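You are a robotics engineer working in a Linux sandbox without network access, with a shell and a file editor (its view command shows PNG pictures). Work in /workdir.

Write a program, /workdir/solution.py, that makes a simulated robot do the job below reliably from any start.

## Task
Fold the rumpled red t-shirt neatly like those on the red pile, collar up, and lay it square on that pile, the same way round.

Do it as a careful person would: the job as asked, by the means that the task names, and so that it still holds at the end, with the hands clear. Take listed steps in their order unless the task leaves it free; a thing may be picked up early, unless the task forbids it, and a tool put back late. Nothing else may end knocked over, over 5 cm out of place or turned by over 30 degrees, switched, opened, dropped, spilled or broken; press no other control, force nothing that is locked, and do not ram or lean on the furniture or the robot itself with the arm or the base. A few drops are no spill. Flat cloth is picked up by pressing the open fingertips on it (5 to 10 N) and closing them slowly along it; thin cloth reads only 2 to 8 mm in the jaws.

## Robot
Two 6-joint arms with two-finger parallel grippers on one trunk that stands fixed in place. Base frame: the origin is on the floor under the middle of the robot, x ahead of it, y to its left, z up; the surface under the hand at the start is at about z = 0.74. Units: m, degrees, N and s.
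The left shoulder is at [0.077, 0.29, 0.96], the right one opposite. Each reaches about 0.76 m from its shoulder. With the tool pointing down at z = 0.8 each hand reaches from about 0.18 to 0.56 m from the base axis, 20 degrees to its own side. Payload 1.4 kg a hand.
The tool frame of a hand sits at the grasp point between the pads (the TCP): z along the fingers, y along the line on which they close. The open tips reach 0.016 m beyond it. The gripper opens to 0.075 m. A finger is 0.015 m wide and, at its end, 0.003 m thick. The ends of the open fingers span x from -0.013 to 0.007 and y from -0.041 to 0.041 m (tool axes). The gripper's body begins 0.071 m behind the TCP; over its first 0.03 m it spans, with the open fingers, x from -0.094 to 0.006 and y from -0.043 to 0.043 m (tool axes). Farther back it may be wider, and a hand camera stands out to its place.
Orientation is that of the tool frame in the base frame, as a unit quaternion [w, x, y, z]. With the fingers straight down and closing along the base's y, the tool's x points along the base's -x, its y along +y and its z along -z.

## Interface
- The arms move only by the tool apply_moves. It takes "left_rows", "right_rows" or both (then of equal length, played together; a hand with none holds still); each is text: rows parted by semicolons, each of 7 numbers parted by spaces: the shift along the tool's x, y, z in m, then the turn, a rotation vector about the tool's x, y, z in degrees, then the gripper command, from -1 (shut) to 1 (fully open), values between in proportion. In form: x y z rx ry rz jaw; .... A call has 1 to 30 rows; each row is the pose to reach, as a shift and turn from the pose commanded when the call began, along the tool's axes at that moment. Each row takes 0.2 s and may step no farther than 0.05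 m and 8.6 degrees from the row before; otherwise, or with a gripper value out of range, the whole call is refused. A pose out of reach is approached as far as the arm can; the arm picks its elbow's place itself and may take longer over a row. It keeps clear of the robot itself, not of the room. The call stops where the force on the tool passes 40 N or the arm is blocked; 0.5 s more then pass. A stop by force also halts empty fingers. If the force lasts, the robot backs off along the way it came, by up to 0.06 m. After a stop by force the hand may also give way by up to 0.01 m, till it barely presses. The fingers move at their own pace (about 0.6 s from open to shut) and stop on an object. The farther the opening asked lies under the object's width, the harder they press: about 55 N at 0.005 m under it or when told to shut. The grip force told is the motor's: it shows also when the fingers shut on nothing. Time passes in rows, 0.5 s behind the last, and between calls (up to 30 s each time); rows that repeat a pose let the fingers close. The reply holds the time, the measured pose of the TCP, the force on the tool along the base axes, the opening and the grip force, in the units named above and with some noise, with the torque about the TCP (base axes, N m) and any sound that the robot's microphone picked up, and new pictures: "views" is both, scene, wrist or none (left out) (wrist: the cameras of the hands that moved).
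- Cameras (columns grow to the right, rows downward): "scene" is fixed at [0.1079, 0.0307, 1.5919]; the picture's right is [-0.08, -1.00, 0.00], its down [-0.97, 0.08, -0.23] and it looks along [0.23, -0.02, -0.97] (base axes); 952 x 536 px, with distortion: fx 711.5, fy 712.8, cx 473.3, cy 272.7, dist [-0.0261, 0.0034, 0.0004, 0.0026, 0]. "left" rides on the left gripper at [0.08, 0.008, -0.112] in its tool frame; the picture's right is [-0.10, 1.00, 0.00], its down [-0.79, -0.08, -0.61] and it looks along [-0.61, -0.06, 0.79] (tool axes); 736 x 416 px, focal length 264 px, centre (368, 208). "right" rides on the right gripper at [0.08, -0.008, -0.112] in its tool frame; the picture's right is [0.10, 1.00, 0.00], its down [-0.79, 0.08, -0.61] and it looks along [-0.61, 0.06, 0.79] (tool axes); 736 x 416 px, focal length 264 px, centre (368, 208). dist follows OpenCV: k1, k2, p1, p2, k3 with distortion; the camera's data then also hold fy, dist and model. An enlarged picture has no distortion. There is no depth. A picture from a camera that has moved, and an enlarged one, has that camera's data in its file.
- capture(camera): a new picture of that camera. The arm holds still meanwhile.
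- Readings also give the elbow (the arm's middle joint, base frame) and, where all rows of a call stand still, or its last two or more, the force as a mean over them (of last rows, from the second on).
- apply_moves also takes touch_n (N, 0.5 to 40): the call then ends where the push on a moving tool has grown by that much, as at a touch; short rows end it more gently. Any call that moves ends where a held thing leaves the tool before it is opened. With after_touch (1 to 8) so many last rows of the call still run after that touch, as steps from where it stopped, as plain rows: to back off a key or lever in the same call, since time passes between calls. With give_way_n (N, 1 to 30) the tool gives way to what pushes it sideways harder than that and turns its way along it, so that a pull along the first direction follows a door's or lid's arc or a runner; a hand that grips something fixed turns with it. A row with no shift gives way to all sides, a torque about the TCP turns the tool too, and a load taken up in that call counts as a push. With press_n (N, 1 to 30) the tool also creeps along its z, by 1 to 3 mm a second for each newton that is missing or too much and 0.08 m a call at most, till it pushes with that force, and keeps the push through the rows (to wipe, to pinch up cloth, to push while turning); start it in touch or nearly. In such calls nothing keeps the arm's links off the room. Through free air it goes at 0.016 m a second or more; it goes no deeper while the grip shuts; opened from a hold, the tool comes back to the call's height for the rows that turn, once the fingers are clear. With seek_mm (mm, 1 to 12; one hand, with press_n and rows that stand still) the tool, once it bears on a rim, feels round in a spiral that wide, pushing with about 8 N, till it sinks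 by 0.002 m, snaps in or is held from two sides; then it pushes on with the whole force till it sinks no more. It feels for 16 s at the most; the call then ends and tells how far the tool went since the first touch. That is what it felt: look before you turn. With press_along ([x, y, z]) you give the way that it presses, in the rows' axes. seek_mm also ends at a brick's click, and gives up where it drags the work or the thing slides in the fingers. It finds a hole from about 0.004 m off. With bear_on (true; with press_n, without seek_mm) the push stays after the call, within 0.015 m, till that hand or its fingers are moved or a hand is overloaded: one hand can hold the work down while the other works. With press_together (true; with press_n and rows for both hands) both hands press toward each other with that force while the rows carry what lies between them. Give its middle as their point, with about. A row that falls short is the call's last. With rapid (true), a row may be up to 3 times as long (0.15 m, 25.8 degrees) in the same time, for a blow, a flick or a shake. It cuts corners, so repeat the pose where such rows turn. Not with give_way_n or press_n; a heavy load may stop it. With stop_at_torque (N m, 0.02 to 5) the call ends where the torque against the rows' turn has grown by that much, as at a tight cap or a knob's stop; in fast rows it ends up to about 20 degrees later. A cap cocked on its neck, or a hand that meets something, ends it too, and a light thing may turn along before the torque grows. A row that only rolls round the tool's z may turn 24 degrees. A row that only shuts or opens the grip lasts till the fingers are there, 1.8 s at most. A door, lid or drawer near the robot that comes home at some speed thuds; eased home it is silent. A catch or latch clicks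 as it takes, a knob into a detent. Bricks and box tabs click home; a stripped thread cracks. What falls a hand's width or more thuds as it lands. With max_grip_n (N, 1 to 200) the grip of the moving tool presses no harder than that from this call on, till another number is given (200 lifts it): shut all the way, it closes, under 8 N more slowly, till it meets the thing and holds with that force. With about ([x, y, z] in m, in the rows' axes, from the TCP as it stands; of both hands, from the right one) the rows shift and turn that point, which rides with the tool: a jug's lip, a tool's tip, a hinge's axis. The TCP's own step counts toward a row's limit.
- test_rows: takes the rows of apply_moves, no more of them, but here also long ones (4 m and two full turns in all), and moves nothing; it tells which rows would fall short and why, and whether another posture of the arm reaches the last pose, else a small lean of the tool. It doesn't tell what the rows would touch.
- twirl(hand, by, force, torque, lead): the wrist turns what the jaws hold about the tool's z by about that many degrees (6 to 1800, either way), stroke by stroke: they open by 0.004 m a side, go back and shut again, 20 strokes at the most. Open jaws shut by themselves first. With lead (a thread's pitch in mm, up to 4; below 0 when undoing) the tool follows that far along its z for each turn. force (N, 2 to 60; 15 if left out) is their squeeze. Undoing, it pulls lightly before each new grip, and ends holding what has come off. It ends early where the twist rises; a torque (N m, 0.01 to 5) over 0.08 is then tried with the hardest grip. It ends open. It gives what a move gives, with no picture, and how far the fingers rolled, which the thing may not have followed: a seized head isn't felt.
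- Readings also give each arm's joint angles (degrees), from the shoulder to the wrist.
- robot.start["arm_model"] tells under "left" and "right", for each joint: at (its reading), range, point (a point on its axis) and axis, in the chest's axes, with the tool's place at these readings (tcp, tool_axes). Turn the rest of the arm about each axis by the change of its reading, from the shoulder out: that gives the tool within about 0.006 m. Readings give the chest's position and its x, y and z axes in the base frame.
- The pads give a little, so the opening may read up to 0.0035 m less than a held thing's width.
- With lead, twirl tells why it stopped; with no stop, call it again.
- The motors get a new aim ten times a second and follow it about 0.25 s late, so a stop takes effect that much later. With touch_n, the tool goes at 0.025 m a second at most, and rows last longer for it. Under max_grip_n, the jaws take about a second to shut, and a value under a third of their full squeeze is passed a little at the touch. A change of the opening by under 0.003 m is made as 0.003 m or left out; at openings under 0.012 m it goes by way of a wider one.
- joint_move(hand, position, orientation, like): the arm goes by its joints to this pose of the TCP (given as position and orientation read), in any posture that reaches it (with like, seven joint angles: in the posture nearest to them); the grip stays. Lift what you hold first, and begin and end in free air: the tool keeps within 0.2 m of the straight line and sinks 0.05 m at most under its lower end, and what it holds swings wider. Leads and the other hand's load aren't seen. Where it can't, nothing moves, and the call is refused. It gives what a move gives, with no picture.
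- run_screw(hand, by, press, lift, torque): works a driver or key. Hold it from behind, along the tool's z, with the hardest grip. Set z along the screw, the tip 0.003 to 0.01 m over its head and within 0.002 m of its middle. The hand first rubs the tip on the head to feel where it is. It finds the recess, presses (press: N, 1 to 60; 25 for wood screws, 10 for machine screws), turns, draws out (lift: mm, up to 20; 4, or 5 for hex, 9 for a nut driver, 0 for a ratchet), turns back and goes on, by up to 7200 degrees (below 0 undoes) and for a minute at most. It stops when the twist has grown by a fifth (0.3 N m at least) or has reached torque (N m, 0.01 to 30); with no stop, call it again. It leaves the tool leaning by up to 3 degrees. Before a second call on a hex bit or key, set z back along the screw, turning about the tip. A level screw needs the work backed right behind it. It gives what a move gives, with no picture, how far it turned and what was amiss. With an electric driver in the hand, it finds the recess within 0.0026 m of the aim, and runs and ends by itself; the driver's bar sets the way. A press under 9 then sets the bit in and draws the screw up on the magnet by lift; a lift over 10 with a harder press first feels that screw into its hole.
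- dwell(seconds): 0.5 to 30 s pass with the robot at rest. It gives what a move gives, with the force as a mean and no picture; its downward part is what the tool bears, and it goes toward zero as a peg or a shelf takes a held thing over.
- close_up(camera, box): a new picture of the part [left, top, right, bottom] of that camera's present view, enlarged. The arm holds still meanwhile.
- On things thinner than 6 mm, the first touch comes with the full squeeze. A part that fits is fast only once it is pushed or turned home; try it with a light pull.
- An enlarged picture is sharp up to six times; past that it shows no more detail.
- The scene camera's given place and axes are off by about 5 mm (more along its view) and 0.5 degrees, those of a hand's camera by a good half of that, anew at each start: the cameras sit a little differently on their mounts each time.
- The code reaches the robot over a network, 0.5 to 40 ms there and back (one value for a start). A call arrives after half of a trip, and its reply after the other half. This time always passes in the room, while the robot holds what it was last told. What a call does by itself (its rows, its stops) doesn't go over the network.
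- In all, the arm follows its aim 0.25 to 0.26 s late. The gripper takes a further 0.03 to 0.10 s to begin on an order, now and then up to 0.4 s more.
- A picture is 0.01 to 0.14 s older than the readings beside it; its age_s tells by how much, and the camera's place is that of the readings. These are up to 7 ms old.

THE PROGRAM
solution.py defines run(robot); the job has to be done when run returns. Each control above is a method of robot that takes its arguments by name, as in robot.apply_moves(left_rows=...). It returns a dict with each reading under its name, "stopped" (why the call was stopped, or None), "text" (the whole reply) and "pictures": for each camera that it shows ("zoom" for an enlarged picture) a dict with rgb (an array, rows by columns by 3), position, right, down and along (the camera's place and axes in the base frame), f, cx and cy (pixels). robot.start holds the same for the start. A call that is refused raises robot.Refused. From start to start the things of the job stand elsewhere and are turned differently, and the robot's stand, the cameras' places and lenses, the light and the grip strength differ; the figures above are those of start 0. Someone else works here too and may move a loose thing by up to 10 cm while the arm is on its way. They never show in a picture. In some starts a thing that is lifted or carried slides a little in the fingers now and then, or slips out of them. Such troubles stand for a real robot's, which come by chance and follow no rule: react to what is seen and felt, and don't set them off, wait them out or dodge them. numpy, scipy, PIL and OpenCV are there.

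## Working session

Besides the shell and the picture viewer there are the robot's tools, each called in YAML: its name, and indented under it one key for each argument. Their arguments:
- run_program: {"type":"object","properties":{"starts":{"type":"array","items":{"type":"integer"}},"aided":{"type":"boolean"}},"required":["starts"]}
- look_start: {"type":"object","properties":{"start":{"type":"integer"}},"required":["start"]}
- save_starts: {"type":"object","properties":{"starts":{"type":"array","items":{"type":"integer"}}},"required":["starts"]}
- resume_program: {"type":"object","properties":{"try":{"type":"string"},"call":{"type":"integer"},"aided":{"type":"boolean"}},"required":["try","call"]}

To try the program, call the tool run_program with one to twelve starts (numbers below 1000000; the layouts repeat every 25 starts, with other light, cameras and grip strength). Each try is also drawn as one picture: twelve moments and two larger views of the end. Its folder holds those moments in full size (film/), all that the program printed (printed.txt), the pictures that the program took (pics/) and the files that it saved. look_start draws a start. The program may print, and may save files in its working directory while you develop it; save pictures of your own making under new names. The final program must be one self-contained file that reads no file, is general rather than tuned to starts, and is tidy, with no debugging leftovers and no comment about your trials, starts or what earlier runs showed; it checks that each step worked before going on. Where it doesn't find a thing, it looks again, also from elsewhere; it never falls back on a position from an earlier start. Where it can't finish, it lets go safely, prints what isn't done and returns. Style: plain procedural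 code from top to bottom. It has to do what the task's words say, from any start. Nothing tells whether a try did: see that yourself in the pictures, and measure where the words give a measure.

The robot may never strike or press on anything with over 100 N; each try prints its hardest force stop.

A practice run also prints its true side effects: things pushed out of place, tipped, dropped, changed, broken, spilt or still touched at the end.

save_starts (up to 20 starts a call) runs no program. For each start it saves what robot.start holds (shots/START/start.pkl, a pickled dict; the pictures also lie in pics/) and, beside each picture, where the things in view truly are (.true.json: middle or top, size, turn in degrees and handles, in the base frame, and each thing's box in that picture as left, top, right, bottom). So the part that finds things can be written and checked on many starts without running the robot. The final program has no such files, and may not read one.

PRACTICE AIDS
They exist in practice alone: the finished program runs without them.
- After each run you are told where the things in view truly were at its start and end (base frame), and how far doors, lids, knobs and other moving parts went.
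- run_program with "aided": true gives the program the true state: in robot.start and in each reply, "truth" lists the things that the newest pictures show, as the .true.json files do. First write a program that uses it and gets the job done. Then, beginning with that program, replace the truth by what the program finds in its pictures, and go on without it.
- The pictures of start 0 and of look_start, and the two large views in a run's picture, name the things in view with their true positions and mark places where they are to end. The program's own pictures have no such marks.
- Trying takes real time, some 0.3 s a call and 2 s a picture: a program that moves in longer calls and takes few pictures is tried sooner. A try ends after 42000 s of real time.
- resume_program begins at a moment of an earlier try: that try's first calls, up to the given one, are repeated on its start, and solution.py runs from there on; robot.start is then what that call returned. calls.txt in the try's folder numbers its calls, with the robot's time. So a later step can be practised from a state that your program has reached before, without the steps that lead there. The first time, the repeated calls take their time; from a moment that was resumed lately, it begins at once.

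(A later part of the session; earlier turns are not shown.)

```bash
cd /workdir; for d in runs/044_*; do echo == $d; grep -E '!!|SHAKE|search|ONTO|slid|JUDGE|TAKE|UNDO|SIDES|HEM|CUFFS|HEAP|strip\?' $d/log.txt | sed 's/array//g' | dev/f 170; done
```

```text
== runs/044_start700
[9|2.8] OPEN HEAP 170.5390621847085 [.286 -.039]
[917|33.8] strip? [.356 .024 71.046] [.344 .03 60.777] widths [.122 .202 .228 .251 .26 .268 .276 .334 .368 .416 .407 .378 .345] ends [-.223 .182] neck [.152 -.008] [2341 
[917|33.8] CUFFS {'left': ([.216 .199]) 'right': ([.551 .002])} 3.608231093905188
[1200|55.8] HEM {'left': ([.284 .125]) 'right': ([.28  -.153])} .14018192426727313
[1561|82.8] strip? [.426 .06 -.662] [.426 .063 .604] widths [.302 .3 .314 .316 .318 .318 .318 .318 .364 .378 .382 .368 .324] ends [-.239 .181] neck [.153 .011] [1823 1262
[1561|82.8] SIDES [.426 .062 -.] {'left': ([.586 -.006]) 'right': ([.208 -.011])} 2.347144922037801 .079
[1934|104.0] strip? [.433 .095 61.325] [.434 .094 56.916] widths [.151 .149 .155 .156 .15 .149 .152 .155 .155 .153 .153 .151 .142] ends [-.252 .163] neck [.142 -.007] [90
[1953|110.8] ONTO PILE [.41 .05 61.325] [.326 -.292 .98]
[2746|140.1] JUDGE size [244.682 198.63] low [-120.221 -88.712] high [124.461 109.918] out 9 neck [90.365 5.185] hull [-62.705 9.714] miss 23
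[2746|140.1] TAKE OFF [.196 -.285 .98]
[3086|156.5] !! arms .001
[3230|163.7] strip? [.312 -.009 .28] [.312 -.006 1.327] widths [. . . . . . .15 .176 .19 .202 .22 .23 .182] ends [-.049 .165] neck [.143 .007] []
[3230|163.7] UNDOUBLE {'left': ([.476 .057]) 'right': ([.468 -.059])} .01254360122602078
[3550|191.3] strip? [.432 .119 64.148] [.436 .117 69.314] widths [.207 .195 .201 .205 .206 .205 .215 .25 .276 .256 .227 .214 .191] ends [-.24 .162] neck [.141 -.003] [110
[3550|191.3] UNDOUBLE {'left': ([.451 .285]) 'right': ([.553 .23])} 70.26927336153729
[3550|191.3] SHAKE {'left': ([.541 .234]) 'right': ([.251 -.05])} False
[3751|213.2] strip? [.378 .129 88.16] [.324 .111 110.577] widths [.182 .24 .258 .244 .23 .214 .202 .196 .192 .224 .232 .234 .24] ends [-.247 .168] neck [.137 .096] [2640 
[3751|213.2] SHAKE {'left': ([.3  .291]) 'right': ([.247 -.126])} False
[4229|238.5] strip? [.368 .139 88.255] [.307 .116 112.687] widths [.194 .252 .258 .242 .23 .216 .204 .2 .192 .23 .24 .246 .228] ends [-.258 .164] neck [.132 .098] [2718 7
[4229|238.5] SHAKE {'left': ([.421 .274]) 'right': ([.245 -.115])} False
[4636|260.8] SHAKE {'left': ([.326 .278]) 'right': ([.268 -.149])} False
[5066|283.0] SHAKE {'left': ([.275 .271]) 'right': ([.51 -.06])} False
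[5432|305.3] SHAKE {'left': ([.558 .214]) 'right': ([.561 -.205])} False
== runs/044_start808
[12|3.2] OPEN HEAP 136.62020573561657 [.316 -.217]
[980|36.9] strip? [.437 -.18 62.485] [.424 -.172 56.864] widths [.063 .207 .208 .228 .252 .268 .278 .301 .337 .371 .392 .372 .343] ends [-.218 .185] neck [.155 .003] [207
[980|36.9] CUFFS {'left': ([.336 .021]) 'right': ([.622 -.214])} .00986240572839678
[1329|61.4] HEM {'left': ([.291 -.096]) 'right': ([.38  -.365])} .305477257181776
[1638|84.7] strip? [.478 -.079 17.32] [.479 -.083 15.137] widths [.289 .297 .313 .317 .316 .318 .32 .321 .378 .413 .406 .39 .308] ends [-.24 .18] neck [.153 -.005] [2001 
[1638|84.7] SIDES [.479 -.082 15.611] {'left': ([.616 .033]) 'right': ([.252 -.084])} .24068990489828399 .075
[2472|117.1] strip? [.496 -.037 8.213] [.493 -.02 11.42] widths [.16 .162 .164 .164 .166 .168 .168 .17 .166 .164 .162 .162 .164] ends [-.242 .171] neck [.148 .013] []
[2507|127.8] slid [.437 -.328 .904] [.017 -.]
[2518|132.3] ONTO PILE [.455 -.045 8.213] [.441 -.326 -.096]
[3281|168.4] JUDGE size [243.969 183.557] low [-124.991 -95.608] high [118.978 87.948] out 7 neck [80.076 -16.326] hull [-75.518 22.97] miss 22
[3352|179.3] slid [.443 -.507 -8.493] [.015 -.01]
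== runs/044_start809
[11|3.2] OPEN HEAP -175.83008063393464 [.434 .188]
[901|38.0] CUFFS {'left': ([.419 .466]) 'right': ([.539 .103])} .22615543503583374
[1217|63.2] HEM {'left': ([.253 .443]) 'right': ([.255 .163])} .11464061126694496
[1820|100.8] strip? [.429 .244 -26.873] [.429 .243 -25.239] widths [.311 .311 .312 .316 .32 .32 .321 .322 .377 .383 .396 .397 .343] ends [-.237 .185] neck [.157 .007] [19
[1820|100.8] SIDES [.429 .243 -27.741] {'left': ([.204 .277]) 'right': ([.545 .113])} 4.849914367969316 .075
[2579|133.5] strip? [.451 .231 -46.373] [.46 .24 -45.746] widths [.132 .141 .152 .149 .152 .158 .165 .17 .169 .172 .172 .169 .169] ends [-.24 .188] neck [.163 .02] []
[2579|133.5] SIDES [.454 .234 -44.723] {'left': ([.252 .352]) 'right': ([.498 .079])} 4.682635759551102 .09477327673927015
[3153|167.2] strip? [.467 .222 -42.269] [.461 .216 -42.273] widths [.152 .168 .176 .181 .179 .182 .188 .193 .192 .195 .195 .192 .183] ends [-.242 .17] neck [.153 .002] []
[3153|167.2] SIDES [.469 .225 -40.482] {'left': ([.254 .319]) 'right': ([.517 .063])} 3.4973608456652983 .08985599622320038
[3538|199.6] strip? [.474 .212 -43.912] [.462 .201 -46.531] widths [.129 .141 .152 .162 .168 .173 .18 .18 .187 .19 .19 .194 .182] ends [-.244 .158] neck [.147 -.009] [104
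[3538|199.6] SIDES [.478 .216 -41.064] {'left': ([.342 .403]) 'right': ([.621 .183])} 186.99428734005738 .10590655695443525
[3538|199.6] UNDOUBLE {'left': ([.612 .147]) 'right': ([.534 .062])} 8.389166274004152
[4092|231.3] strip? [.487 .236 -14.368] [.485 .214 -6.691] widths [.203 .206 .218 .225 .231 .231 .227 .285 .286 .27 .251 .232 .163] ends [-.236 .159] neck [.139 -.024] [2
[4092|231.3] UNDOUBLE {'left': ([.639 .231]) 'right': ([.594 .124])} 19.52382777543812
[4092|231.3] SHAKE {'left': ([.287 .381]) 'right': ([.558 .105])} False
[4426|249.4] !! tight left [.739 .392 1.096 -59.773 89.835 2.561 .] -.005
[4583|259.6] strip? [.413 .324 -108.423] [.325 .312 -80.03] widths [.06 .099 .135 .16 .179 .184 .181 .225 .268 .264 .256 .235 .199] ends [-.226 .181] neck [.177 -.033] [4
[4583|259.6] SHAKE {'left': ([.443 .532]) 'right': ([.304 .157])} False
[5216|292.7] SHAKE {'left': ([.495 .508]) 'right': ([.331 .104])} True
[5606|317.1] SHAKE {'left': ([.487 .5]) 'right': ([.536 .101])} False
[5942|344.4] SHAKE {'left': ([.457 .497]) 'right': ([.527 .115])} False
== runs/044_start813
[10|3.2] OPEN HEAP 150.5358852253823 [.249 .129]
[900|36.2] strip? [.354 .122 60.274] [.348 .126 52.128] widths [.02 .082 .121 .15 .194 .222 .242 .289 .333 .415 .426 .404 .313] ends [-.211 .194] neck [.154 -.002] [2285 
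[900|36.2] CUFFS {'left': ([.234 .316]) 'right': ([.547 .079])} 8.037804890125667
[1316|65.5] strip? [.483 .24 -1.642] [.483 .24 -2.046] widths [.294 .308 .31 .31 .312 .312 .312 .314 .42 .448 .452 .382 .202] ends [-.24 .15] neck [.128 -.001] [2028 2012
[1316|65.5] HEM {'left': ([.278 .381]) 'right': ([.269 .109])} 6.0770647947429403e-05
[1996|102.8] strip? [.418 .142 -2.293] [.417 .138 -4.967] widths [.298 .306 .31 .314 .312 .312 .316 .312 .354 .372 .38 .37 .312] ends [-.235 .182] neck [.155 -.01] [1750 
[1996|102.8] SIDES [.417 .138 -4.263] {'left': ([.196 .089]) 'right': ([.57  .055])} 5.837503658147414 .075
[2690|134.3] strip? [.403 .049 -52.456] [.398 .046 -57.858] widths [.117 .124 .128 .15 .15 .151 .147 .151 .15 .149 .15 .142 .108] ends [-.239 .172] neck [.147 -.008] []
[2690|134.3] SIDES [.406 .051 -50.698] {'left': ([.303 .246]) 'right': ([.544 -.042])} 10.413900059569498 .0875410769865949
[3103|157.8] strip? [.425 .086 -59.911] [.445 .103 -51.638] widths [.115 .127 .136 .149 .16 .17 .177 .184 .188 .193 .196 .198 .196] ends [-.242 .188] neck [.147 .039] [15
[3103|157.8] UNDOUBLE {'left': ([.591 -.005]) 'right': ([.492 -.065])} 73.11810704723402
[3103|157.8] SHAKE {'left': ([.349 .305]) 'right': ([.512 -.055])} False
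[3389|180.9] SHAKE {'left': ([.531 .438]) 'right': ([.545 .036])} False
[3599|202.8] SHAKE {'left': ([.546 .445]) 'right': ([.555 .05])} False
[3878|226.6] SHAKE {'left': ([.556 .435]) 'right': ([.549 .035])} False
[4318|248.8] SHAKE {'left': ([.547 .445]) 'right': ([.549 .047])} False
[4737|271.2] SHAKE {'left': ([.562 .443]) 'right': ([.558 .053])} True
[5184|293.4] SHAKE {'left': ([.259 .388]) 'right': ([.284 -.012])} False
== runs/044_start901
[9|2.8] OPEN HEAP 140.5592153582404 [.257 .042]
[954|34.2] strip? [.386 .05 56.665] [.38 .054 54.74] widths [. .046 .152 .178 .224 .253 .274 .292 .343 .4 .43 .4 .325] ends [-.185 .191] neck [.158 .006] [2159 2073]
[954|34.2] CUFFS {'left': ([.275 .232]) 'right': ([.577 .008])} .07208103820651461
[1237|57.4] HEM {'left': ([.314 .185]) 'right': ([.337 -.089])} .04839972941446132
[1838|93.1] strip? [.449 .084 .626] [.449 .083 -.844] widths [.306 .316 .314 .316 .316 .318 .318 .318 .364 .372 .394 .384 .324] ends [-.242 .18] neck [.153 .002] [1656 16
[1838|93.1] SIDES [.449 .081 -1.049] {'left': ([.606 .013]) 'right': ([.23  .015])} .10081264184718292 .079
[2387|116.9] strip? [.467 .042 17.819] [.468 .038 11.067] widths [.137 .139 .135 .139 .144 .148 .148 .149 .147 .146 .157 .147 .148] ends [-.246 .17] neck [.148 -.006] []
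[2387|116.9] SIDES [.467 .046 19.615] {'left': ([.604 .151]) 'right': ([.242 .028])} 3.556678416519245 .08890499144098053
[2851|140.0] strip? [.461 .102 24.06] [.455 .117 22.037] widths [.166 .174 .179 .178 .175 .174 .175 .174 .174 .175 .178 .18 .18] ends [-.243 .175] neck [.15 .016] []
[2865|145.3] ONTO PILE [.426 .086 24.06] [.383 -.237 1.307]
[3265|168.4] JUDGE size [223.865 213.357] low [-109.016 -85.171] high [114.85 128.186] out 12 neck [92.838 15.887] hull [-71.124 37.564] miss 37
[3265|168.4] TAKE OFF [.264 -.223 1.307]
[3664|192.3] strip? [.338 .055 .494] [.337 .061 2.371] widths [. . . . . . . .176 .182 .19 .202 .212 .216] ends [-.015 .178] neck [.147 .016] []
[3664|192.3] UNDOUBLE {'left': ([.51  .133]) 'right': ([.516 .017])} .012887803874256261
[4374|222.6] strip? [.471 .029 -43.028] [.475 .034 -40.297] widths [. . . . . . . .163 .204 .213 .223 .227 .221] ends [-.018 .192] neck [.15 .014] [223]
[4374|222.6] UNDOUBLE {'left': ([.65  -.038]) 'right': ([.577 -.128])} 40.9464126123037
[4374|222.6] OPEN HEAP -37.226238570204224 [.657 -.018]
[4393|230.3] strip? [.471 .029 -42.966] [.475 .034 -40.219] widths [. . . . . . . .163 .204 .213 .223 .227 .221] ends [-.016 .192] neck [.15 .014] [223]
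[4393|230.3] UNDOUBLE {'left': ([.65  -.038]) 'right': ([.577 -.128])} 40.97864700494956
[4393|230.3] OPEN HEAP -37.19814737672661 [.657 -.018]
[4665|247.1] strip? [.499 .1 3.692] [.498 .105 6.736] widths [. . . . . . . .156 .204 .212 .221 .225 .225] ends [-.016 .197] neck [.168 .011] []
[4665|247.1] UNDOUBLE {'left': ([.678 .181]) 'right': ([.688 .065])} 151.13667651641137
[4665|247.1] SHAKE {'left': ([.588 .196]) 'right': ([.521 .006])} False
[5089|268.4] SHAKE {'left': ([.326 .233]) 'right': ([.425 -.076])} True
[5602|294.5] SHAKE {'left': ([.639 .277]) 'right': ([.626 -.121])} False
== runs/044_start905
[11|2.8] OPEN HEAP 160.27533676382987 [.413 -.184]
[1012|35.8] strip? [.459 -.09 64.318] [.455 -.087 53.1] widths [.071 .174 .221 .224 .253 .272 .289 .349 .392 .423 .415 .4 .361] ends [-.213 .191] neck [.154 -.017] [2699 
[1012|35.8] CUFFS {'left': ([.325 .107]) 'right': ([.65 -.15])} .20553824649132896
[1334|59.4] HEM {'left': ([.302 .017]) 'right': ([.379 -.253])} .07378281259146803
[1857|90.0] strip? [.487 -.043 3.16] [.486 -.037 6.445] widths [.311 .309 .315 .317 .319 .323 .325 .325 .345 .373 .426 .413 .326] ends [-.24 .183] neck [.154 .019] [2108 
[1857|90.0] SIDES [.486 -.041 4.752] {'left': ([.64  .059]) 'right': ([.26  .013])} .13770102243547824 .079
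[2494|115.9] strip? [.518 .003 13.625] [.517 .008 14.53] widths [.166 .167 .166 .167 .166 .166 .164 .162 .156 .157 .154 .153 .152] ends [-.248 .171] neck [.149 .011] []
[2519|124.2] slid [.431 -.364 6.771] [-.005 -.058]
[2532|129.8] ONTO PILE [.477 -.01 13.625] [.423 -.361 5.771]
[3331|164.2] JUDGE size [264.222 184.084] low [-131.888 -97.943] high [132.334 86.142] out 6 neck [82.455 -1.523] hull [-64.515 9.149] miss 42
[3331|164.2] TAKE OFF [.31 -.374 5.771]
[3700|189.7] strip? [.362 -.08 -5.159] [.361 -.087 -8.272] widths [. . . . . . .12 .177 .195 .207 .217 .227 .227] ends [-.042 .164] neck [.139 .01] []
[3700|189.7] UNDOUBLE {'left': ([.52  -.024]) 'right': ([.528 -.14])} .012876556455904992
[4296|219.8] strip? [.376 -.088 2.31] [.376 -.091 .685] widths [. . . . . . .132 .176 .19 .198 .214 .224 .228] ends [-.043 .167] neck [.145 .008] []
[4296|219.8] UNDOUBLE {'left': ([.528 -.014]) 'right': ([.548 -.129])} .012880404243802325
[5087|246.9] strip? [.389 -.095 7.743] [.389 -.096 7.021] widths [. . . . . . .137 .178 .19 .198 .214 .222 .228] ends [-.046 .168] neck [.146 .005] []
[5087|246.9] UNDOUBLE {'left': ([.538 -.011]) 'right': ([.567 -.124])} .013296488445844468
[5695|275.8] strip? [.41 -.107 14.937] [.41 -.107 14.536] widths [. . . . . . .145 .178 .19 .202 .217 .226 .228] ends [-.046 .168] neck [.146 .004] []
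[5695|275.8] UNDOUBLE {'left': ([.548 -.005]) 'right': ([.583 -.116])} .015544259192976322
[6430|314.8] SHAKE {'left': ([.635 .089]) 'right': ([.358 -.203])} False
[6746|341.4] SHAKE {'left': ([.531 .142]) 'right': ([.637 -.291])} False
[7220|368.2] SHAKE {'left': ([.572 .164]) 'right': ([.633 -.259])} False
[7675|402.1] slid [.432 -.385 6.385] [-.005 .012]
```

```bash
cd /workdir; cat dev/sheet.py; dev/jv.py '044_*' 4 | dev/f 200
```

```text
import sys; sys.path.insert(0,'/workdir/dev')
from u import *
# sheet.py runglob [pattern] [cols] [width] [slice]
runs=sorted(glob.glob(f'/workdir/runs/{sys.argv[1]}'),key=lambda s:(len(s),s))
pat=sys.argv[2] if len(sys.argv)>2 else '*'
n=int(sys.argv[3]) if len(sys.argv)>3 else 3
W=int(sys.argv[4]) if len(sys.argv)>4 else 600
sl=sys.argv[5] if len(sys.argv)>5 else ':'
ims=[]
for run in runs:
  fs=[f for f in sorted(glob.glob(f'{run}/pics/*{pat.replace("top","scene")}.png')) if not os.path.basename(f).startswith('000')]
  for f in eval(f'fs[{sl}]'):
    if pat=='top': im=top(load(f),x=(0.1,0.75),y=(-0.45,0.45),res=0.9/W)
    else: im=cv2.imread(f); im=cv2.resize(im,(W,int(W*im.shape[0]/im.shape[1])),interpolation=cv2.INTER_AREA)
    cv2.putText(im,run.split('start')[-1]+':'+os.path.basename(f)[:3],(25,30),0,0.6,(0,255,0),2); ims.append(im)
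tile(ims,n,'/workdir/pics/a.png')
044_start700 JUDGE size [245 199] low [-120 -89] high [124 110] out 9 neck [90 5] hull [-63 10] miss 23
 eye [-.077 -.018] 1.162
044_start808 JUDGE size [244 184] low [-125 -96] high [119 88] out 7 neck [80 -16] hull [-76 23] miss 22
 eye [-.138 .014] 1.1416
044_start901 JUDGE size [224 213] low [-109 -85] high [115 128] out 12 neck [93 16] hull [-71 38] miss 37
 eye [-.077 .016] 1.1603
044_start905 JUDGE size [264 184] low [-132 -98] high [132 86] out 6 neck [82 -2] hull [-65 9] miss 42
 eye [-.209 -.051] 1.1214
```

View /workdir/pics/a.png

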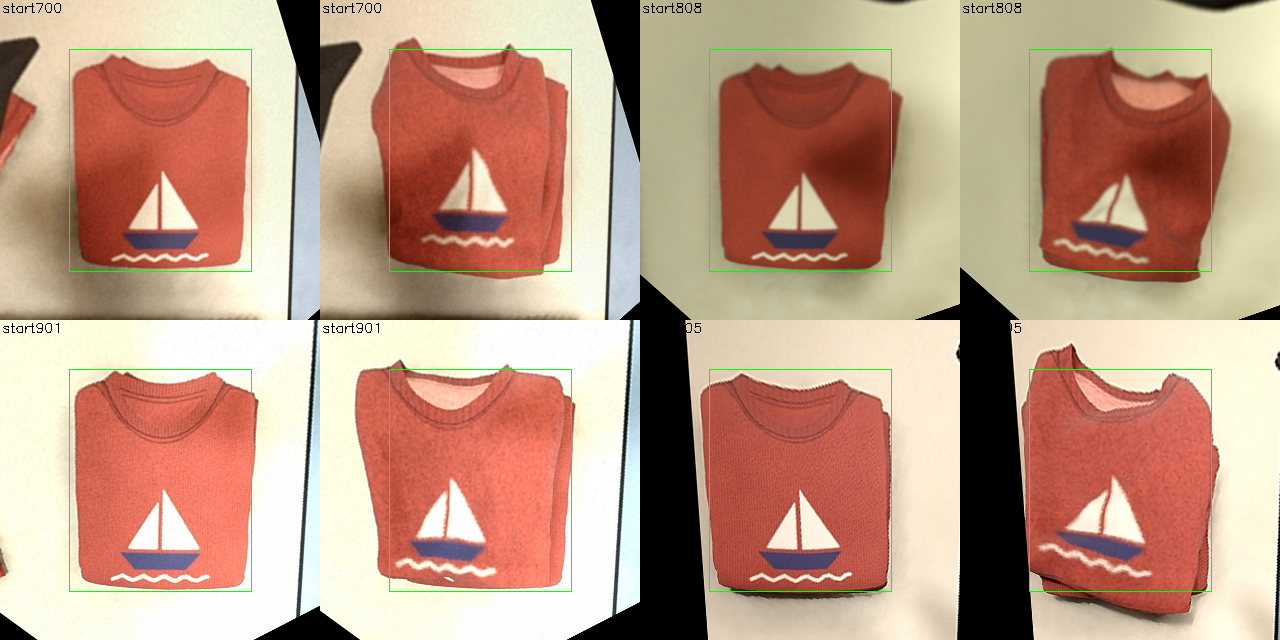

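```bash
cd /workdir; python3 dev/sheet.py '044_start[79]0[01]' top 6 320 3:
```

```text
(no output)
```

View /workdir/pics/a.png

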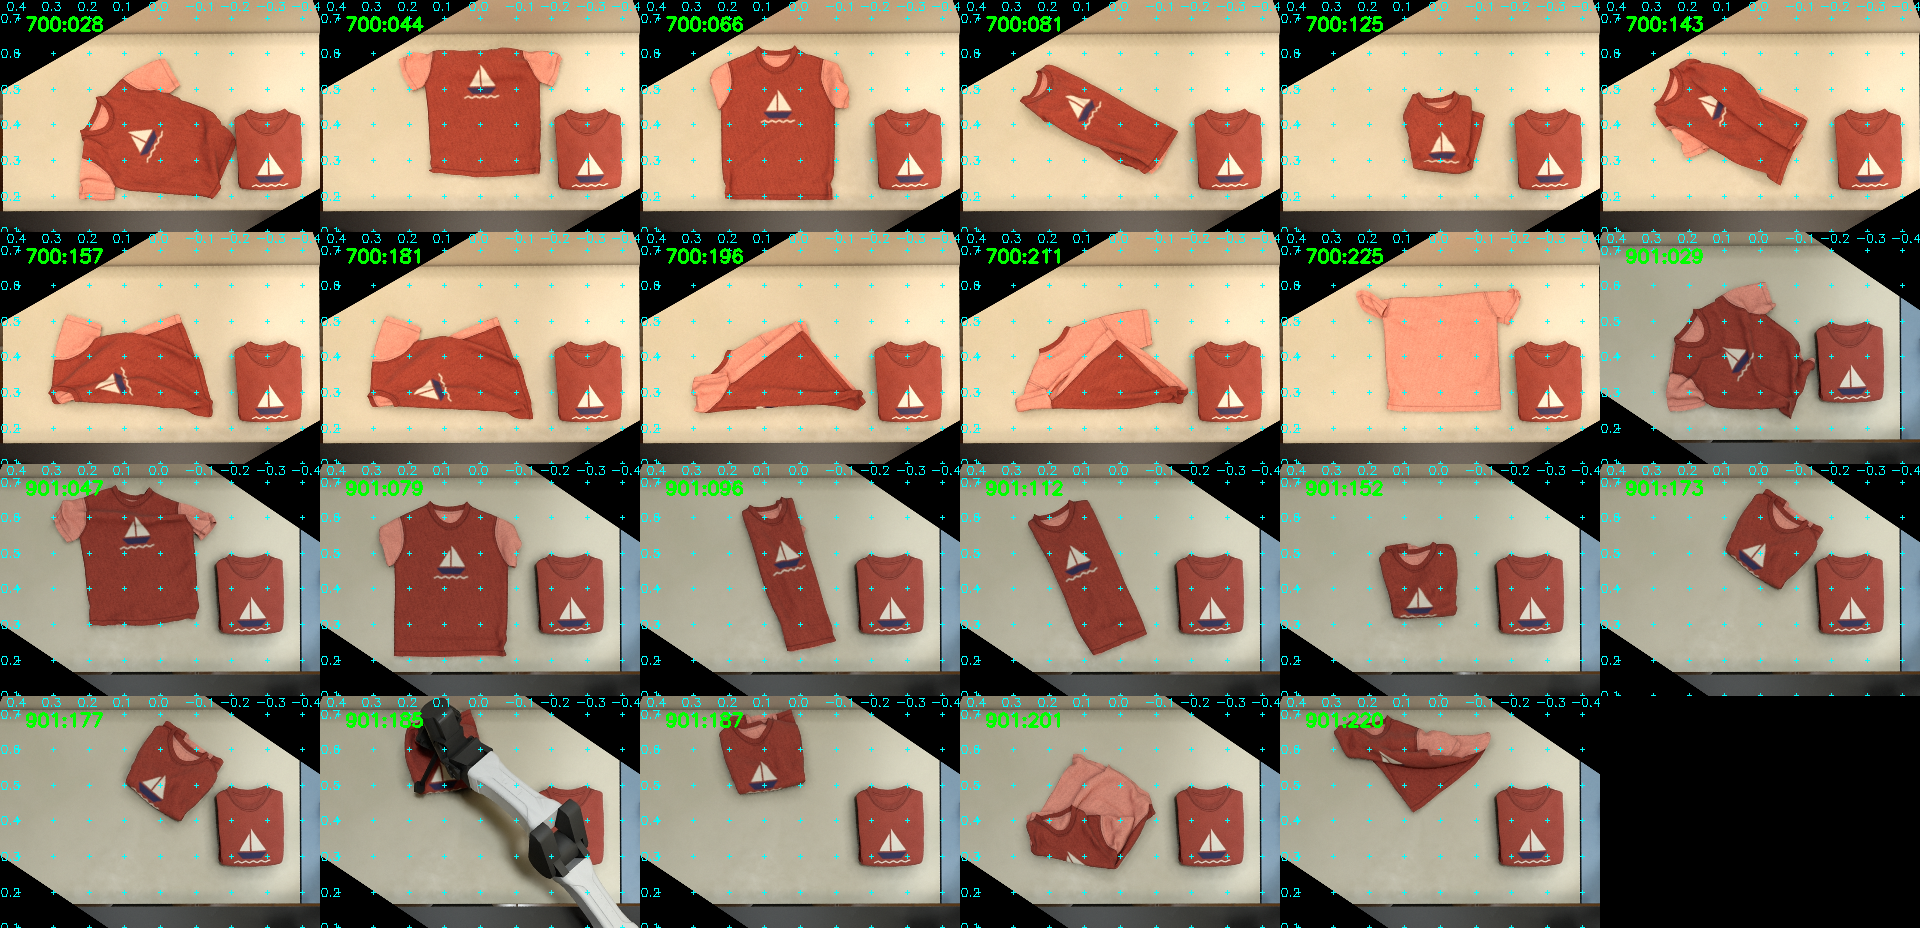

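```bash
cd /workdir; python3 dev/sheet.py '044_start8*' top 7 280 3:
```

```text
(no output)
```

View /workdir/pics/a.png

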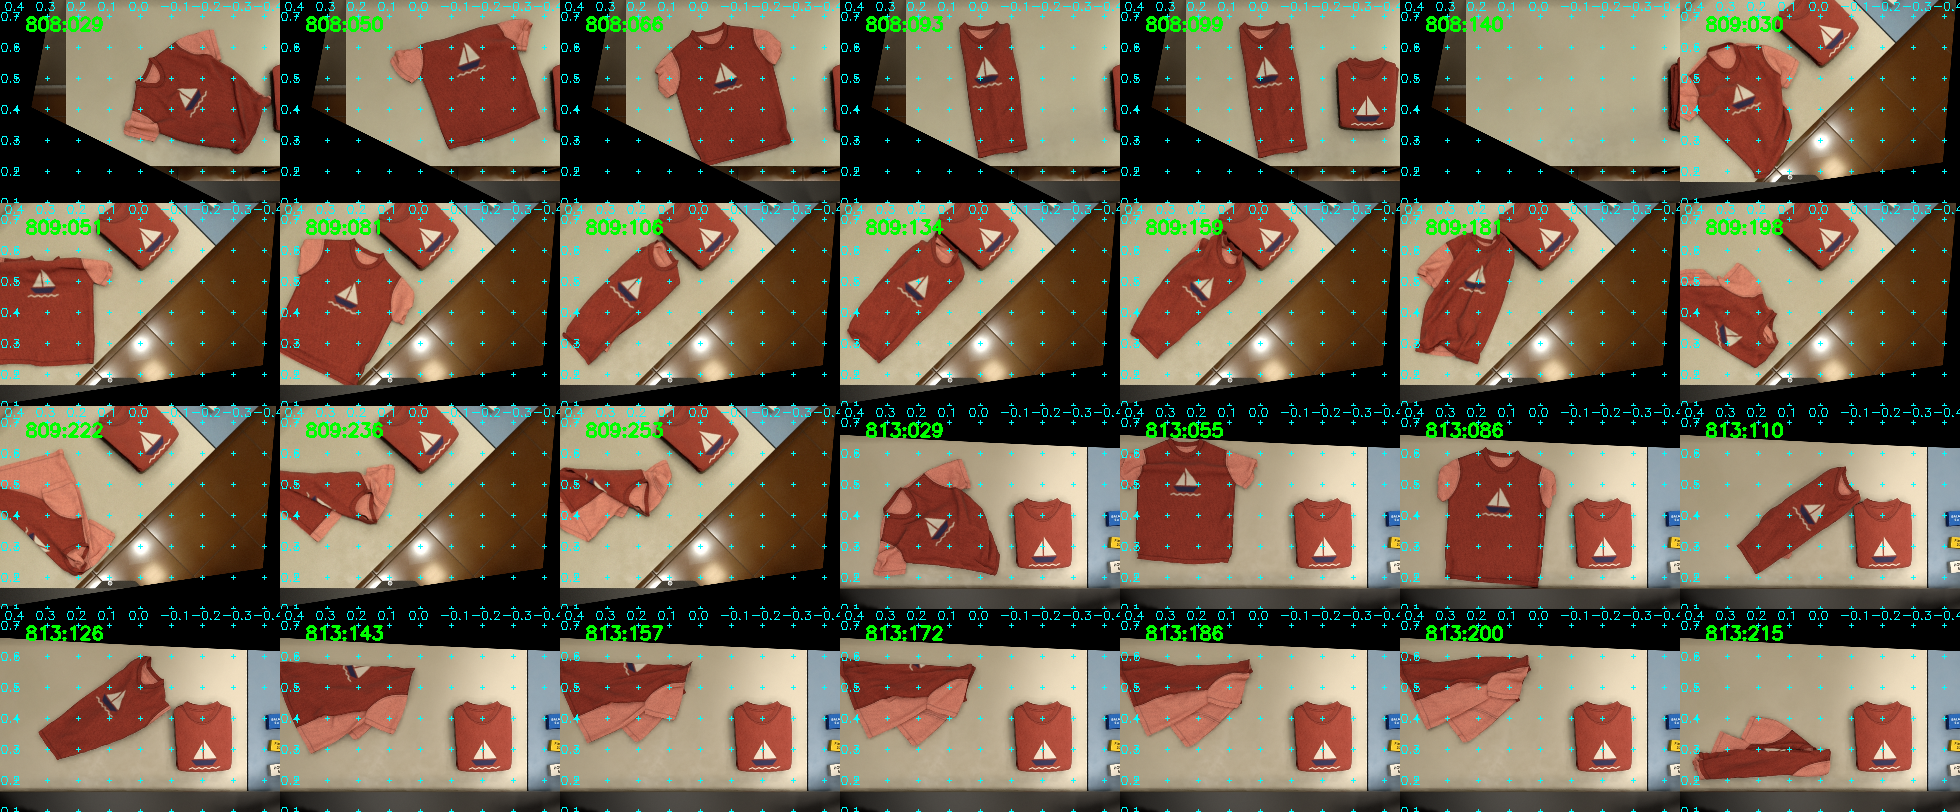

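```bash
cd /workdir; for s in 905 808; do echo == $s; awk '/SLIDE/{p=1} p{print} /JUDGE/{exit}' runs/044_start$s/log.txt | sed 's/array//g' | dev/f 260; done
```

```text
== 905
[2496|115.9] SLIDE [.437 -.396 1.98] .09
[2503|119.3] |r [.443 -.542 .828] [-88 11 20] e=[-2 1 -2] F=[.3 -.8 -1.7] w=.0745 
[2509|121.6] |r [.452 -.487 .751] [-85 4 18] e=[. . .] F=[-6.8 4.5 5.2] w=.0745 ['stops so far: 1 the hardest at 40 N' 'stopped in row 10 (right hand): the force on the tool passed its limit at 40 N (the readings are from after the stop); the commanded pose is
[2516|124.2] |r [.141 -.583 .96] [-86 -. 1] e=[1 -3 -.] F=[.0 .2 -1.2] w=.0346 ['stops so far: 1 the hardest at 40 N']
[2519|124.2] slid [.431 -.364 6.771] [-.005 -.058]
[2523|126.4] |r [.33 -.428 1.015] [-101 50 20] e=[3 -2 -.] F=[.8 -1.6 -.5] w=.0 ['stops so far: 1 the hardest at 40 N']
[2531|129.8] |r [.392 -.373 .83] [6 -1 1] e=[. 3 3] F=[-.6 .1 1.0] w=.0 ['stops so far: 1 the hardest at 40 N']
[2532|129.8] pile felt [.426 -.372] [.416 -.353] .001232 False
[2532|129.8] ONTO PILE [.477 -.01 13.625] [.423 -.361 5.771]
[2538|132.6] |l [.449 .086 .798] [-76 . .] e=[2 -3 -2] F=[1.2 -.9 1.7] w=.0749 |r [.5 -.12 .809] [-76 -. 2] e=[2 4 9] F=[-2.7 .0 2.3] w=.0749 ['stops so far: 1 the hardest at 40 N']
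[2540|132.6] register left offset [-.005 -.007 .002] [1.1 .6 .6] fit .76
[2541|132.6] register right offset [-.007 -.002 -.001] [-1 -1.2 1.9] fit .83
[2545|134.4] |l [.464 .029 .785] [-76 8 -34] e=[2 -. -5] F=[6.3 -3.1 -2.8] w=.0749 |r [.483 -.054 .8] [-77 -6 25] e=[2 1 10] F=[5.3 .2 -.7] w=.0749 ['stops so far: 1 the hardest at 40 N']
[2573|135.8] |l [.474 .02 .753] [-77 10 -36] e=[12 -9 11] F=[-5.6 4.2 17.5] w=.0749 |r [.483 -.052 .752] [-77 -6 26] e=[2 3 10] F=[-2.3 -.6 1.6] w=.0749 ['stops so far: 1 the hardest at 40 N']
[2594|136.5] |r [.483 -.052 .748] [-77 -6 26] e=[2 4 11] F=[-4.9 -1.8 4.2] w=.0749 ['stops so far: 1 the hardest at 40 N']
[2620|137.2] |r [.482 -.05 .747] [-77 -6 26] e=[1 6 13] F=[-.3 -1.3 4.9] w=.0749 ['stops so far: 1 the hardest at 40 N']
[2647|138.0] |r [.482 -.049 .747] [-77 -6 27] e=[1 7 15] F=[-6.1 -3.3 6.7] w=.0749 ['stops so far: 1 the hardest at 40 N']
[2711|139.8] |l [.479 .017 .755] [-78 11 -38] e=[18 -14 12] F=[1.4 -2.2 8.4] w=.0076 |r [.483 -.046 .746] [-77 -6 27] e=[2 7 13] F=[-3.3 -.7 3.3] w=.0058 ['stops so far: 1 the hardest at 40 N']
[2740|140.5] |l [.468 .026 .765] [-77 9 -35] e=[6 -3 -.] F=[2.9 -1.0 -3.5] w=.0076 |r [.481 -.05 .773] [-77 -7 27] e=[. 6 8] F=[.6 1.4 -3.2] w=.005 ['stops so far: 1 the hardest at 40 N']
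[2779|141.7] |r [.482 -.052 .773] [-77 -6 26] e=[1 4 7] F=[.9 .6 -1.1] w=.0601 ['stops so far: 1 the hardest at 40 N']
[2822|143.0] |r [.482 -.052 .752] [-77 -6 26] e=[1 4 10] F=[-4.4 -1.2 1.1] w=.0601 ['stops so far: 1 the hardest at 40 N']
[2841|143.7] |r [.482 -.051 .75] [-77 -6 26] e=[1 5 11] F=[-1.9 -.6 1.5] w=.0601 ['stops so far: 1 the hardest at 40 N']
[2858|144.4] |r [.482 -.051 .748] [-77 -6 26] e=[1 5 11] F=[-1.6 -1.0 2.3] w=.0601 ['stops so far: 1 the hardest at 40 N']
[2877|145.2] |r [.482 -.05 .747] [-77 -6 26] e=[1 6 12] F=[-2.7 -1.6 4.5] w=.0601 ['stops so far: 1 the hardest at 40 N']
[2899|145.9] |r [.482 -.05 .747] [-77 -6 26] e=[1 6 14] F=[-4.4 -1.5 4.2] w=.0601 ['stops so far: 1 the hardest at 40 N']
[2948|147.5] |r [.482 -.047 .747] [-77 -6 27] e=[2 7 13] F=[2.8 .5 1.3] w=.0068 ['stops so far: 1 the hardest at 40 N']
[2977|148.4] |r [.482 -.05 .773] [-77 -6 26] e=[1 6 8] F=[-2.1 1.1 -1.1] w=.0068 ['stops so far: 1 the hardest at 40 N']
[2978|148.4] legs [-85 30 -30] [-85 30 -30] [-97 40 -40] [-146 30 -80] [-137 50 -70] [-107 30 -60] [-93 20 -50] [-93 20 -50]
[2978|148.4] legs [-72 10 30] [-72 10 30] [-74 20 30] [-75 30 30] [-80 20 20] [-80 20 20] [-80 20 20] [-80 20 20]
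[3146|153.3] |l [.532 -.312 1.029] [-147 29 -81] e=[-1 -5 1] F=[-9.7 10.0 .8] w=.0072 |r [.539 -.39 1.019] [-77 28 31] e=[-2 1 .] F=[-5.5 4.5 -3.2] w=.0068 ['stops so far: 1 the hardest at 40 N']
[3274|157.2] |l [.341 -.339 .819] [-94 22 -53] e=[8 -11 13] F=[-2.5 6.0 3.9] w=.0068 |r [.342 -.406 .803] [-81 20 22] e=[1 5 5] F=[2.0 2.3 1.1] w=.0068 ['stops so far: 1 the hardest at 40 N']
[3325|162.0] |l [.201 .556 .96] [-8 -. .] e=[1 -4 -.] F=[.3 .9 .4] w=.0338 |r [.141 -.58 .959] [-80 -. 1] e=[1 . -1] F=[-1.3 4.6 -1.5] w=.0338 ['stops so far: 1 the hardest at 40 N']
[3330|164.2] |r [.329 -.429 1.016] [-101 50 21] e=[2 -3 .] F=[.2 -3.0 .5] w=.0 ['stops so far: 1 the hardest at 40 N']
[3331|164.2] JUDGE size [264.222 184.084] low [-131.888 -97.943] high [132.334 86.142] out 6 neck [82.455 -1.523] hull [-64.515 9.149] miss 42
== 808
[2475|117.1] SLIDE [.428 -.498 2.722] .17
[2482|121.2] |r [.447 -.625 .829] [-87 21 9] e=[-. 1 -1] F=[8.1 -10.0 .2] w=.075 
[2499|125.5] |r [.443 -.419 .756] [-87 . 29] e=[5 2 4] F=[-6.6 3.3 4.6] w=.075 
[2505|127.8] |r [.144 -.582 .964] [-88 . -.] e=[4 -2 4] F=[.4 -3.5 -.1] w=.0349 
[2507|127.8] slid [.437 -.328 .904] [.017 -.]
[2512|130.1] |r [.402 -.295 1.033] [-49 20 40] e=[3 4 1] F=[.6 1.5 -.5] w=.0 
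[2517|132.3] |r [.407 -.315 .83] [1 -. .] e=[. 2 3] F=[-4.3 .7 .2] w=.0 
[2518|132.3] pile felt [.442 -.317] [.443 -.33] .000968 False
[2518|132.3] ONTO PILE [.455 -.045 8.213] [.441 -.326 -.096]
[2525|135.4] |l [.448 .075 .801] [-82 . -.] e=[4 -. 1] F=[-1.7 .6 1.7] w=.075 |r [.476 -.142 .8] [-82 . .] e=[. . .] F=[5.1 1.3 .3] w=.0745 
[2526|135.4] register left offset [.003 .015 -.001] [-.8 -2.5 -.5] fit .9
[2527|135.4] register right offset [.003 .005 .] [1.7 -1.4 -2.2] fit .96
[2531|136.9] |l [.449 .03 .791] [-82 5 -29] e=[-. . 1] F=[6.0 -3.2 -1.4] w=.075 |r [.464 -.098 .79] [-82 -3 20] e=[-2 -2 .] F=[-4.8 -.5 1.0] w=.0745 
[2549|138.2] |l [.45 .029 .745] [-82 5 -30] e=[1 -1 3] F=[-1.3 1.4 6.4] w=.075 |r [.465 -.097 .742] [-82 -3 19] e=[-1 -. -.] F=[-3.3 -.4 .7] w=.0745 
[2570|139.0] |l [.45 .028 .745] [-82 4 -30] e=[1 -2 5] F=[-3.7 2.2 7.6] w=.075 |r [.466 -.096 .739] [-82 -3 20] e=[-. 1 2] F=[-7.0 -1.6 5.5] w=.0745 
[2589|139.7] |l [.45 .027 .744] [-82 4 -31] e=[. -3 6] F=[-4.5 2.9 11.0] w=.075 |r [.467 -.093 .74] [-81 -7 19] e=[1 4 7] F=[-6.1 -3.6 8.7] w=.0744 
[2642|141.4] |l [.451 .025 .744] [-82 4 -31] e=[2 -6 5] F=[-5.2 3.1 5.4] w=.0067 |r [.468 -.09 .739] [-82 -7 19] e=[2 5 5] F=[-5.6 -1.6 4.9] w=.0048 
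[2671|142.1] |l [.45 .029 .765] [-82 4 -30] e=[1 -. -.] F=[-.7 -.1 -2.6] w=.0067 |r [.464 -.095 .765] [-82 -3 20] e=[-2 2 -.] F=[6.5 2.5 -3.5] w=.004 
[2702|143.2] |r [.466 -.096 .766] [-82 -3 20] e=[-. 1 .] F=[-6.8 -1.2 .8] w=.06 
[2739|144.6] |r [.466 -.096 .743] [-82 -3 20] e=[1 -. 1] F=[.6 .3 1.9] w=.06 
[2761|145.3] |r [.467 -.095 .739] [-82 -3 20] e=[1 2 2] F=[2.7 .6 1.9] w=.06 
[2782|146.1] |r [.469 -.092 .74] [-81 -7 19] e=[3 5 7] F=[-5.6 -2.9 7.6] w=.0598 
[2814|147.2] |r [.47 -.088 .739] [-81 -7 20] e=[5 6 5] F=[-.6 .1 4.2] w=.0102 
[2837|147.9] |r [.469 -.089 .739] [-81 -7 20] e=[3 5 5] F=[-2.2 -.9 3.1] w=.0051 
[2855|148.7] |r [.466 -.095 .764] [-82 -3 20] e=[1 2 -1] F=[6.3 1.5 -2.6] w=.005 
[2878|149.8] |r [.466 -.097 .764] [-82 -3 20] e=[-. -. -2] F=[2.1 .3 -4.0] w=.0597 
[2910|151.2] |r [.466 -.097 .744] [-82 -3 20] e=[-. -. 2] F=[-4.2 .2 2.5] w=.0597 
[2930|151.9] |r [.467 -.096 .739] [-82 -3 20] e=[1 -. 2] F=[-4.5 -1.1 3.1] w=.0597 
[2951|152.6] |r [.468 -.093 .74] [-82 -7 19] e=[2 4 7] F=[-5.5 -2.7 6.9] w=.0595 
[2990|153.9] |r [.469 -.089 .74] [-82 -7 19] e=[3 6 5] F=[5.8 .5 .9] w=.0051 
[3011|154.6] |r [.466 -.095 .767] [-82 -3 20] e=[. 1 2] F=[6.4 .9 -3.9] w=.0045 
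[3011|154.6] legs [-87 20 -30] [-87 20 -30] [-98 30 -40] [-126 50 -60] [-121 40 -60] [-107 30 -50] [-98 20 -40] [-98 20 -40]
[3011|154.6] legs [-80 10 20] [-78 20 20] [-82 20 20] [-84 30 20] [-84 30 20] [-86 20 20] [-86 20 20] [-86 20 20]
[3133|158.7] |l [.553 -.261 1.015] [-126 49 -60] e=[-3 1 -1] F=[-8.5 9.8 -1.6] w=.0066 |r [.553 -.389 1.008] [-84 29 20] e=[-3 2 -2] F=[8.7 -4.9 2.9] w=.0043 
[3223|161.4] |l [.361 -.264 .797] [-98 21 -41] e=[6 -3 3] F=[5.0 -8.8 -.7] w=.0065 |r [.358 -.393 .788] [-86 20 20] e=[2 -2 -1] F=[.8 .6 3.1] w=.0043 
[3274|166.2] |l [.201 .563 .962] [-8 . .] e=[1 3 2] F=[.4 1.2 .2] w=.0345 |r [.141 -.581 .956] [-86 . .] e=[1 -1 -4] F=[-.5 -.6 -.7] w=.0343 
[3280|168.4] |r [.401 -.3 1.032] [-49 20 40] e=[2 -2 .] F=[2.2 -1.7 .7] w=.0 
[3281|168.4] JUDGE size [243.969 183.557] low [-124.991 -95.608] high [118.978 87.948] out 7 neck [80.076 -16.326] hull [-75.518 22.97] miss 22
```

```bash
cd /workdir; for s in 700 901; do echo == $s; awk '/ONTO/{p=1} p{print} /JUDGE/{exit}' runs/044_start$s/log.txt | sed 's/array//g' | dev/f 230; grep felt runs/044_start$s/log.txt; done; tail -12 runs/044_start808/log.txt | dev/f 200
```

```text
== 700
[1953|110.8] ONTO PILE [.41 .05 61.325] [.326 -.292 .98]
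[1961|114.3] |l [.323 .099 .803] [-28 -. -10] e=[1 -2 3] F=[1.4 -.9 2.6] w=.0751 |r [.514 -.005 .801] [138 . 10] e=[-1 -1 1] F=[5.6 4.3 -.2] w=.0751 
[1963|114.3] register left offset [.01 -.005 .001] [.3 .6 2.4] fit .96
[1964|114.3] register right offset [.009 -.001 -.] [1.1 -.2 3.7] fit .81
[1968|116.1] |l [.374 .071 .791] [-29 35 -19] e=[. 1 1] F=[3.0 -1.9 -.9] w=.0751 |r [.462 .025 .791] [138 -14 20] e=[. . 1] F=[-6.6 -4.0 .2] w=.0751 
[2014|117.4] |l [.386 .062 .754] [-29 38 -21] e=[11 -9 12] F=[-3.3 3.3 11.8] w=.0749 |r [.463 .027 .75] [138 -14 20] e=[1 1 8] F=[6.3 3.4 11.0] w=.0749 
[2112|119.4] |l [.386 .061 .755] [-28 39 -21] e=[13 -10 12] F=[1.5 -1.5 3.4] w=.0068 |r [.46 .023 .748] [137 -15 20] e=[-3 -. 5] F=[6.3 3.0 6.1] w=.005 
[2157|120.1] |l [.376 .069 .765] [-29 36 -19] e=[2 -1 .] F=[.9 -.4 -3.8] w=.0068 |r [.461 .024 .763] [138 -15 20] e=[-1 -1 -2] F=[-8.0 -5.0 -.3] w=.0043 
[2206|121.2] |r [.463 .025 .764] [138 -15 20] e=[1 . -2] F=[-1.4 -.3 -.8] w=.0601 
[2265|122.6] |r [.463 .026 .75] [138 -14 20] e=[1 . 8] F=[5.7 3.1 12.2] w=.0599 
[2324|123.9] |r [.46 .022 .748] [137 -16 20] e=[-3 -1 5] F=[3.9 1.5 8.0] w=.0061 
[2366|124.6] |r [.459 .025 .762] [138 -15 20] e=[-2 . -3] F=[-4.0 -2.1 -1.2] w=.0061 
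[2366|124.6] legs [-38 50 -10] [-38 50 -10] [-69 40 -20] [-108 30 -50] [-103 20 -50] [-99 20 -40] [-103 20 -50] [-97 10 -50]
[2366|124.6] legs [142 -10 30] [145 0 40] [115 10 40] [80 20 30] [82 30 20] [84 30 30] [82 30 20] [80 20 20]
[2548|128.9] |l [.439 -.242 1.032] [-108 30 -51] e=[-1 -2 4] F=[-6.2 10.1 -3.8] w=.0067 |r [.441 -.338 1.022] [81 20 30] e=[-. 1 -1] F=[-4.7 3.4 -3.1] w=.0061 
[2671|132.0] |l [.246 -.246 .815] [-97 12 -51] e=[7 -2 8] F=[-2.5 5.8 2.4] w=.0067 |r [.243 -.341 .805] [80 20 20] e=[2 1 3] F=[-3.3 1.6 .0] w=.0061 
[2735|136.7] |l [.205 .557 .96] [-8 . -.] e=[5 -3 .] F=[2.9 4.4 2.1] w=.0337 |r [.141 -.58 .962] [-4 . -.] e=[1 -. 2] F=[-1.1 1.8 -.6] w=.034 
[2744|140.1] |r [.316 -.243 1.033] [107 40 -10] e=[1 1 2] F=[.1 -1.0 -.3] w=.0 
[2746|140.1] JUDGE size [244.682 198.63] low [-120.221 -88.712] high [124.461 109.918] out 9 neck [90.365 5.185] hull [-62.705 9.714] miss 23
[1953|110.8] pile felt [ 0.331 -0.295] [ 0.325 -0.289] 0.001088 False
== 901
[2865|145.3] ONTO PILE [.426 .086 24.06] [.383 -.237 1.307]
[2870|148.1] |l [.387 .186 .8] [-66 -. -.] e=[-1 -. -.] F=[.1 .0 1.6] w=.0747 |r [.478 -.014 .801] [-66 . .] e=[. 1 1] F=[-1.1 .7 2.5] w=.0751 
[2872|148.1] register left offset [.008 -.004 .001] [1 -.8 .5] fit .98
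[2873|148.1] register right offset [.01 .001 .001] [-1.4 2.5 4.5] fit .9
[2877|150.0] |l [.412 .131 .789] [-66 16 -36] e=[-1 . -1] F=[3.4 -1.7 -.6] w=.0747 |r [.456 .041 .79] [-66 -8 18] e=[. -1 -.] F=[-10.1 -4.3 .6] w=.0751 
[2899|151.3] |l [.417 .127 .747] [-66 17 -38] e=[4 -3 5] F=[-1.1 .0 7.3] w=.0747 |r [.456 .046 .749] [-66 -8 20] e=[. 4 7] F=[-4.7 -3.8 5.3] w=.0747 
[2920|152.1] |l [.418 .126 .747] [-67 17 -38] e=[6 -5 7] F=[-1.3 .6 8.7] w=.0747 |r [.455 .047 .748] [-66 -9 20] e=[-1 4 8] F=[-5.2 -3.5 7.9] w=.0747 
[2970|153.7] |l [.418 .126 .748] [-67 17 -38] e=[6 -6 7] F=[-.2 .4 6.8] w=.0078 |r [.457 .05 .748] [-66 -8 20] e=[1 5 7] F=[.5 .3 5.7] w=.0078 
[2994|154.4] |l [.413 .129 .765] [-66 16 -37] e=[. -1 .] F=[.9 .6 -2.1] w=.0074 |r [.455 .044 .765] [-66 -9 19] e=[-1 2 .] F=[9.7 6.0 -2.9] w=.0074 
[2994|154.4] legs [-72 30 -30] [-72 30 -30] [-87 30 -30] [-109 30 -50] [-104 20 -50] [-100 20 -40] [-100 20 -40] [-100 20 -40]
[2994|154.4] legs [-61 10 30] [-61 10 30] [-74 10 30] [-87 20 20] [-87 20 20] [-87 20 20] [-87 20 20] [-87 20 20]
[3114|158.4] |l [.495 -.183 1.018] [-108 30 -49] e=[-1 2 -1] F=[-6.5 7.8 -3.2] w=.0074 |r [.498 -.283 1.02] [-87 20 20] e=[-1 1 -1] F=[-4.4 1.0 -3.7] w=.0074 
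[3211|161.1] |l [.3 -.191 .803] [-100 21 -40] e=[4 -2 5] F=[1.5 -.7 3.2] w=.0074 |r [.3 -.289 .801] [-87 20 20] e=[2 -. 1] F=[1.3 .3 2.1] w=.0074 
[3258|165.6] |l [.201 .562 .961] [-8 . -.] e=[1 2 1] F=[4.1 5.3 2.4] w=.0337 |r [.141 -.581 .96] [-88 . -.] e=[1 -1 -.] F=[-.7 5.7 -2.8] w=.0344 
[3264|168.4] |r [.389 -.202 1.036] [-49 10 40] e=[-. -1 -1] F=[.0 .6 -2.0] w=.0 
[3265|168.4] JUDGE size [223.865 213.357] low [-109.016 -85.171] high [114.85 128.186] out 12 neck [92.838 15.887] hull [-71.124 37.564] miss 37
[2865|145.3] pile felt [ 0.384 -0.236] [ 0.385 -0.238] 0.00116 False
[3011|154.6] legs [-87 20 -30] [-87 20 -30] [-98 30 -40] [-126 50 -60] [-121 40 -60] [-107 30 -50] [-98 20 -40] [-98 20 -40]
[3011|154.6] legs [-80 10 20] [-78 20 20] [-82 20 20] [-84 30 20] [-84 30 20] [-86 20 20] [-86 20 20] [-86 20 20]
[3133|158.7] |l [.553 -.261 1.015] [-126 49 -60] e=[-3 1 -1] F=[-8.5 9.8 -1.6] w=.0066 |r [.553 -.389 1.008] [-84 29 20] e=[-3 2 -2] F=[8.7 -4.9 2.9] w=.0043 
[3223|161.4] |l [.361 -.264 .797] [-98 21 -41] e=[6 -3 3] F=[5.0 -8.8 -.7] w=.0065 |r [.358 -.393 .788] [-86 20 20] e=[2 -2 -1] F=[.8 .6 3.1] w=.0043 
[3274|166.2] |l [.201 .563 .962] [-8 . .] e=[1 3 2] F=[.4 1.2 .2] w=.0345 |r [.141 -.581 .956] [-86 . .] e=[1 -1 -4] F=[-.5 -.6 -.7] w=.0343 
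[3280|168.4] |r [.401 -.3 1.032] [-49 20 40] e=[2 -2 .] F=[2.2 -1.7 .7] w=.0 
[3281|168.4] JUDGE size [243.969 183.557] low [-124.991 -95.608] high [118.978 87.948] out 7 neck [80.076 -16.326] hull [-75.518 22.97] miss 22
[3281|168.4] SLIDE [.437 -.328 .904] -.17032763958018102
[3288|172.5] |r [.446 -.191 .83] [91 . -28] e=[-. 1 .] F=[.9 1.2 1.1] w=.075 
[3343|176.4] |r [.449 -.394 .751] [91 . -27] e=[-. 4 -1] F=[3.2 1.2 -2.5] w=.075 
[3350|179.3] |r [.137 -.58 .96] [-4 -. .] e=[-3 -. .] F=[.8 -1.3 -.4] w=.0349 
[3352|179.3] slid [.443 -.507 -8.493] [.015 -.01]
```

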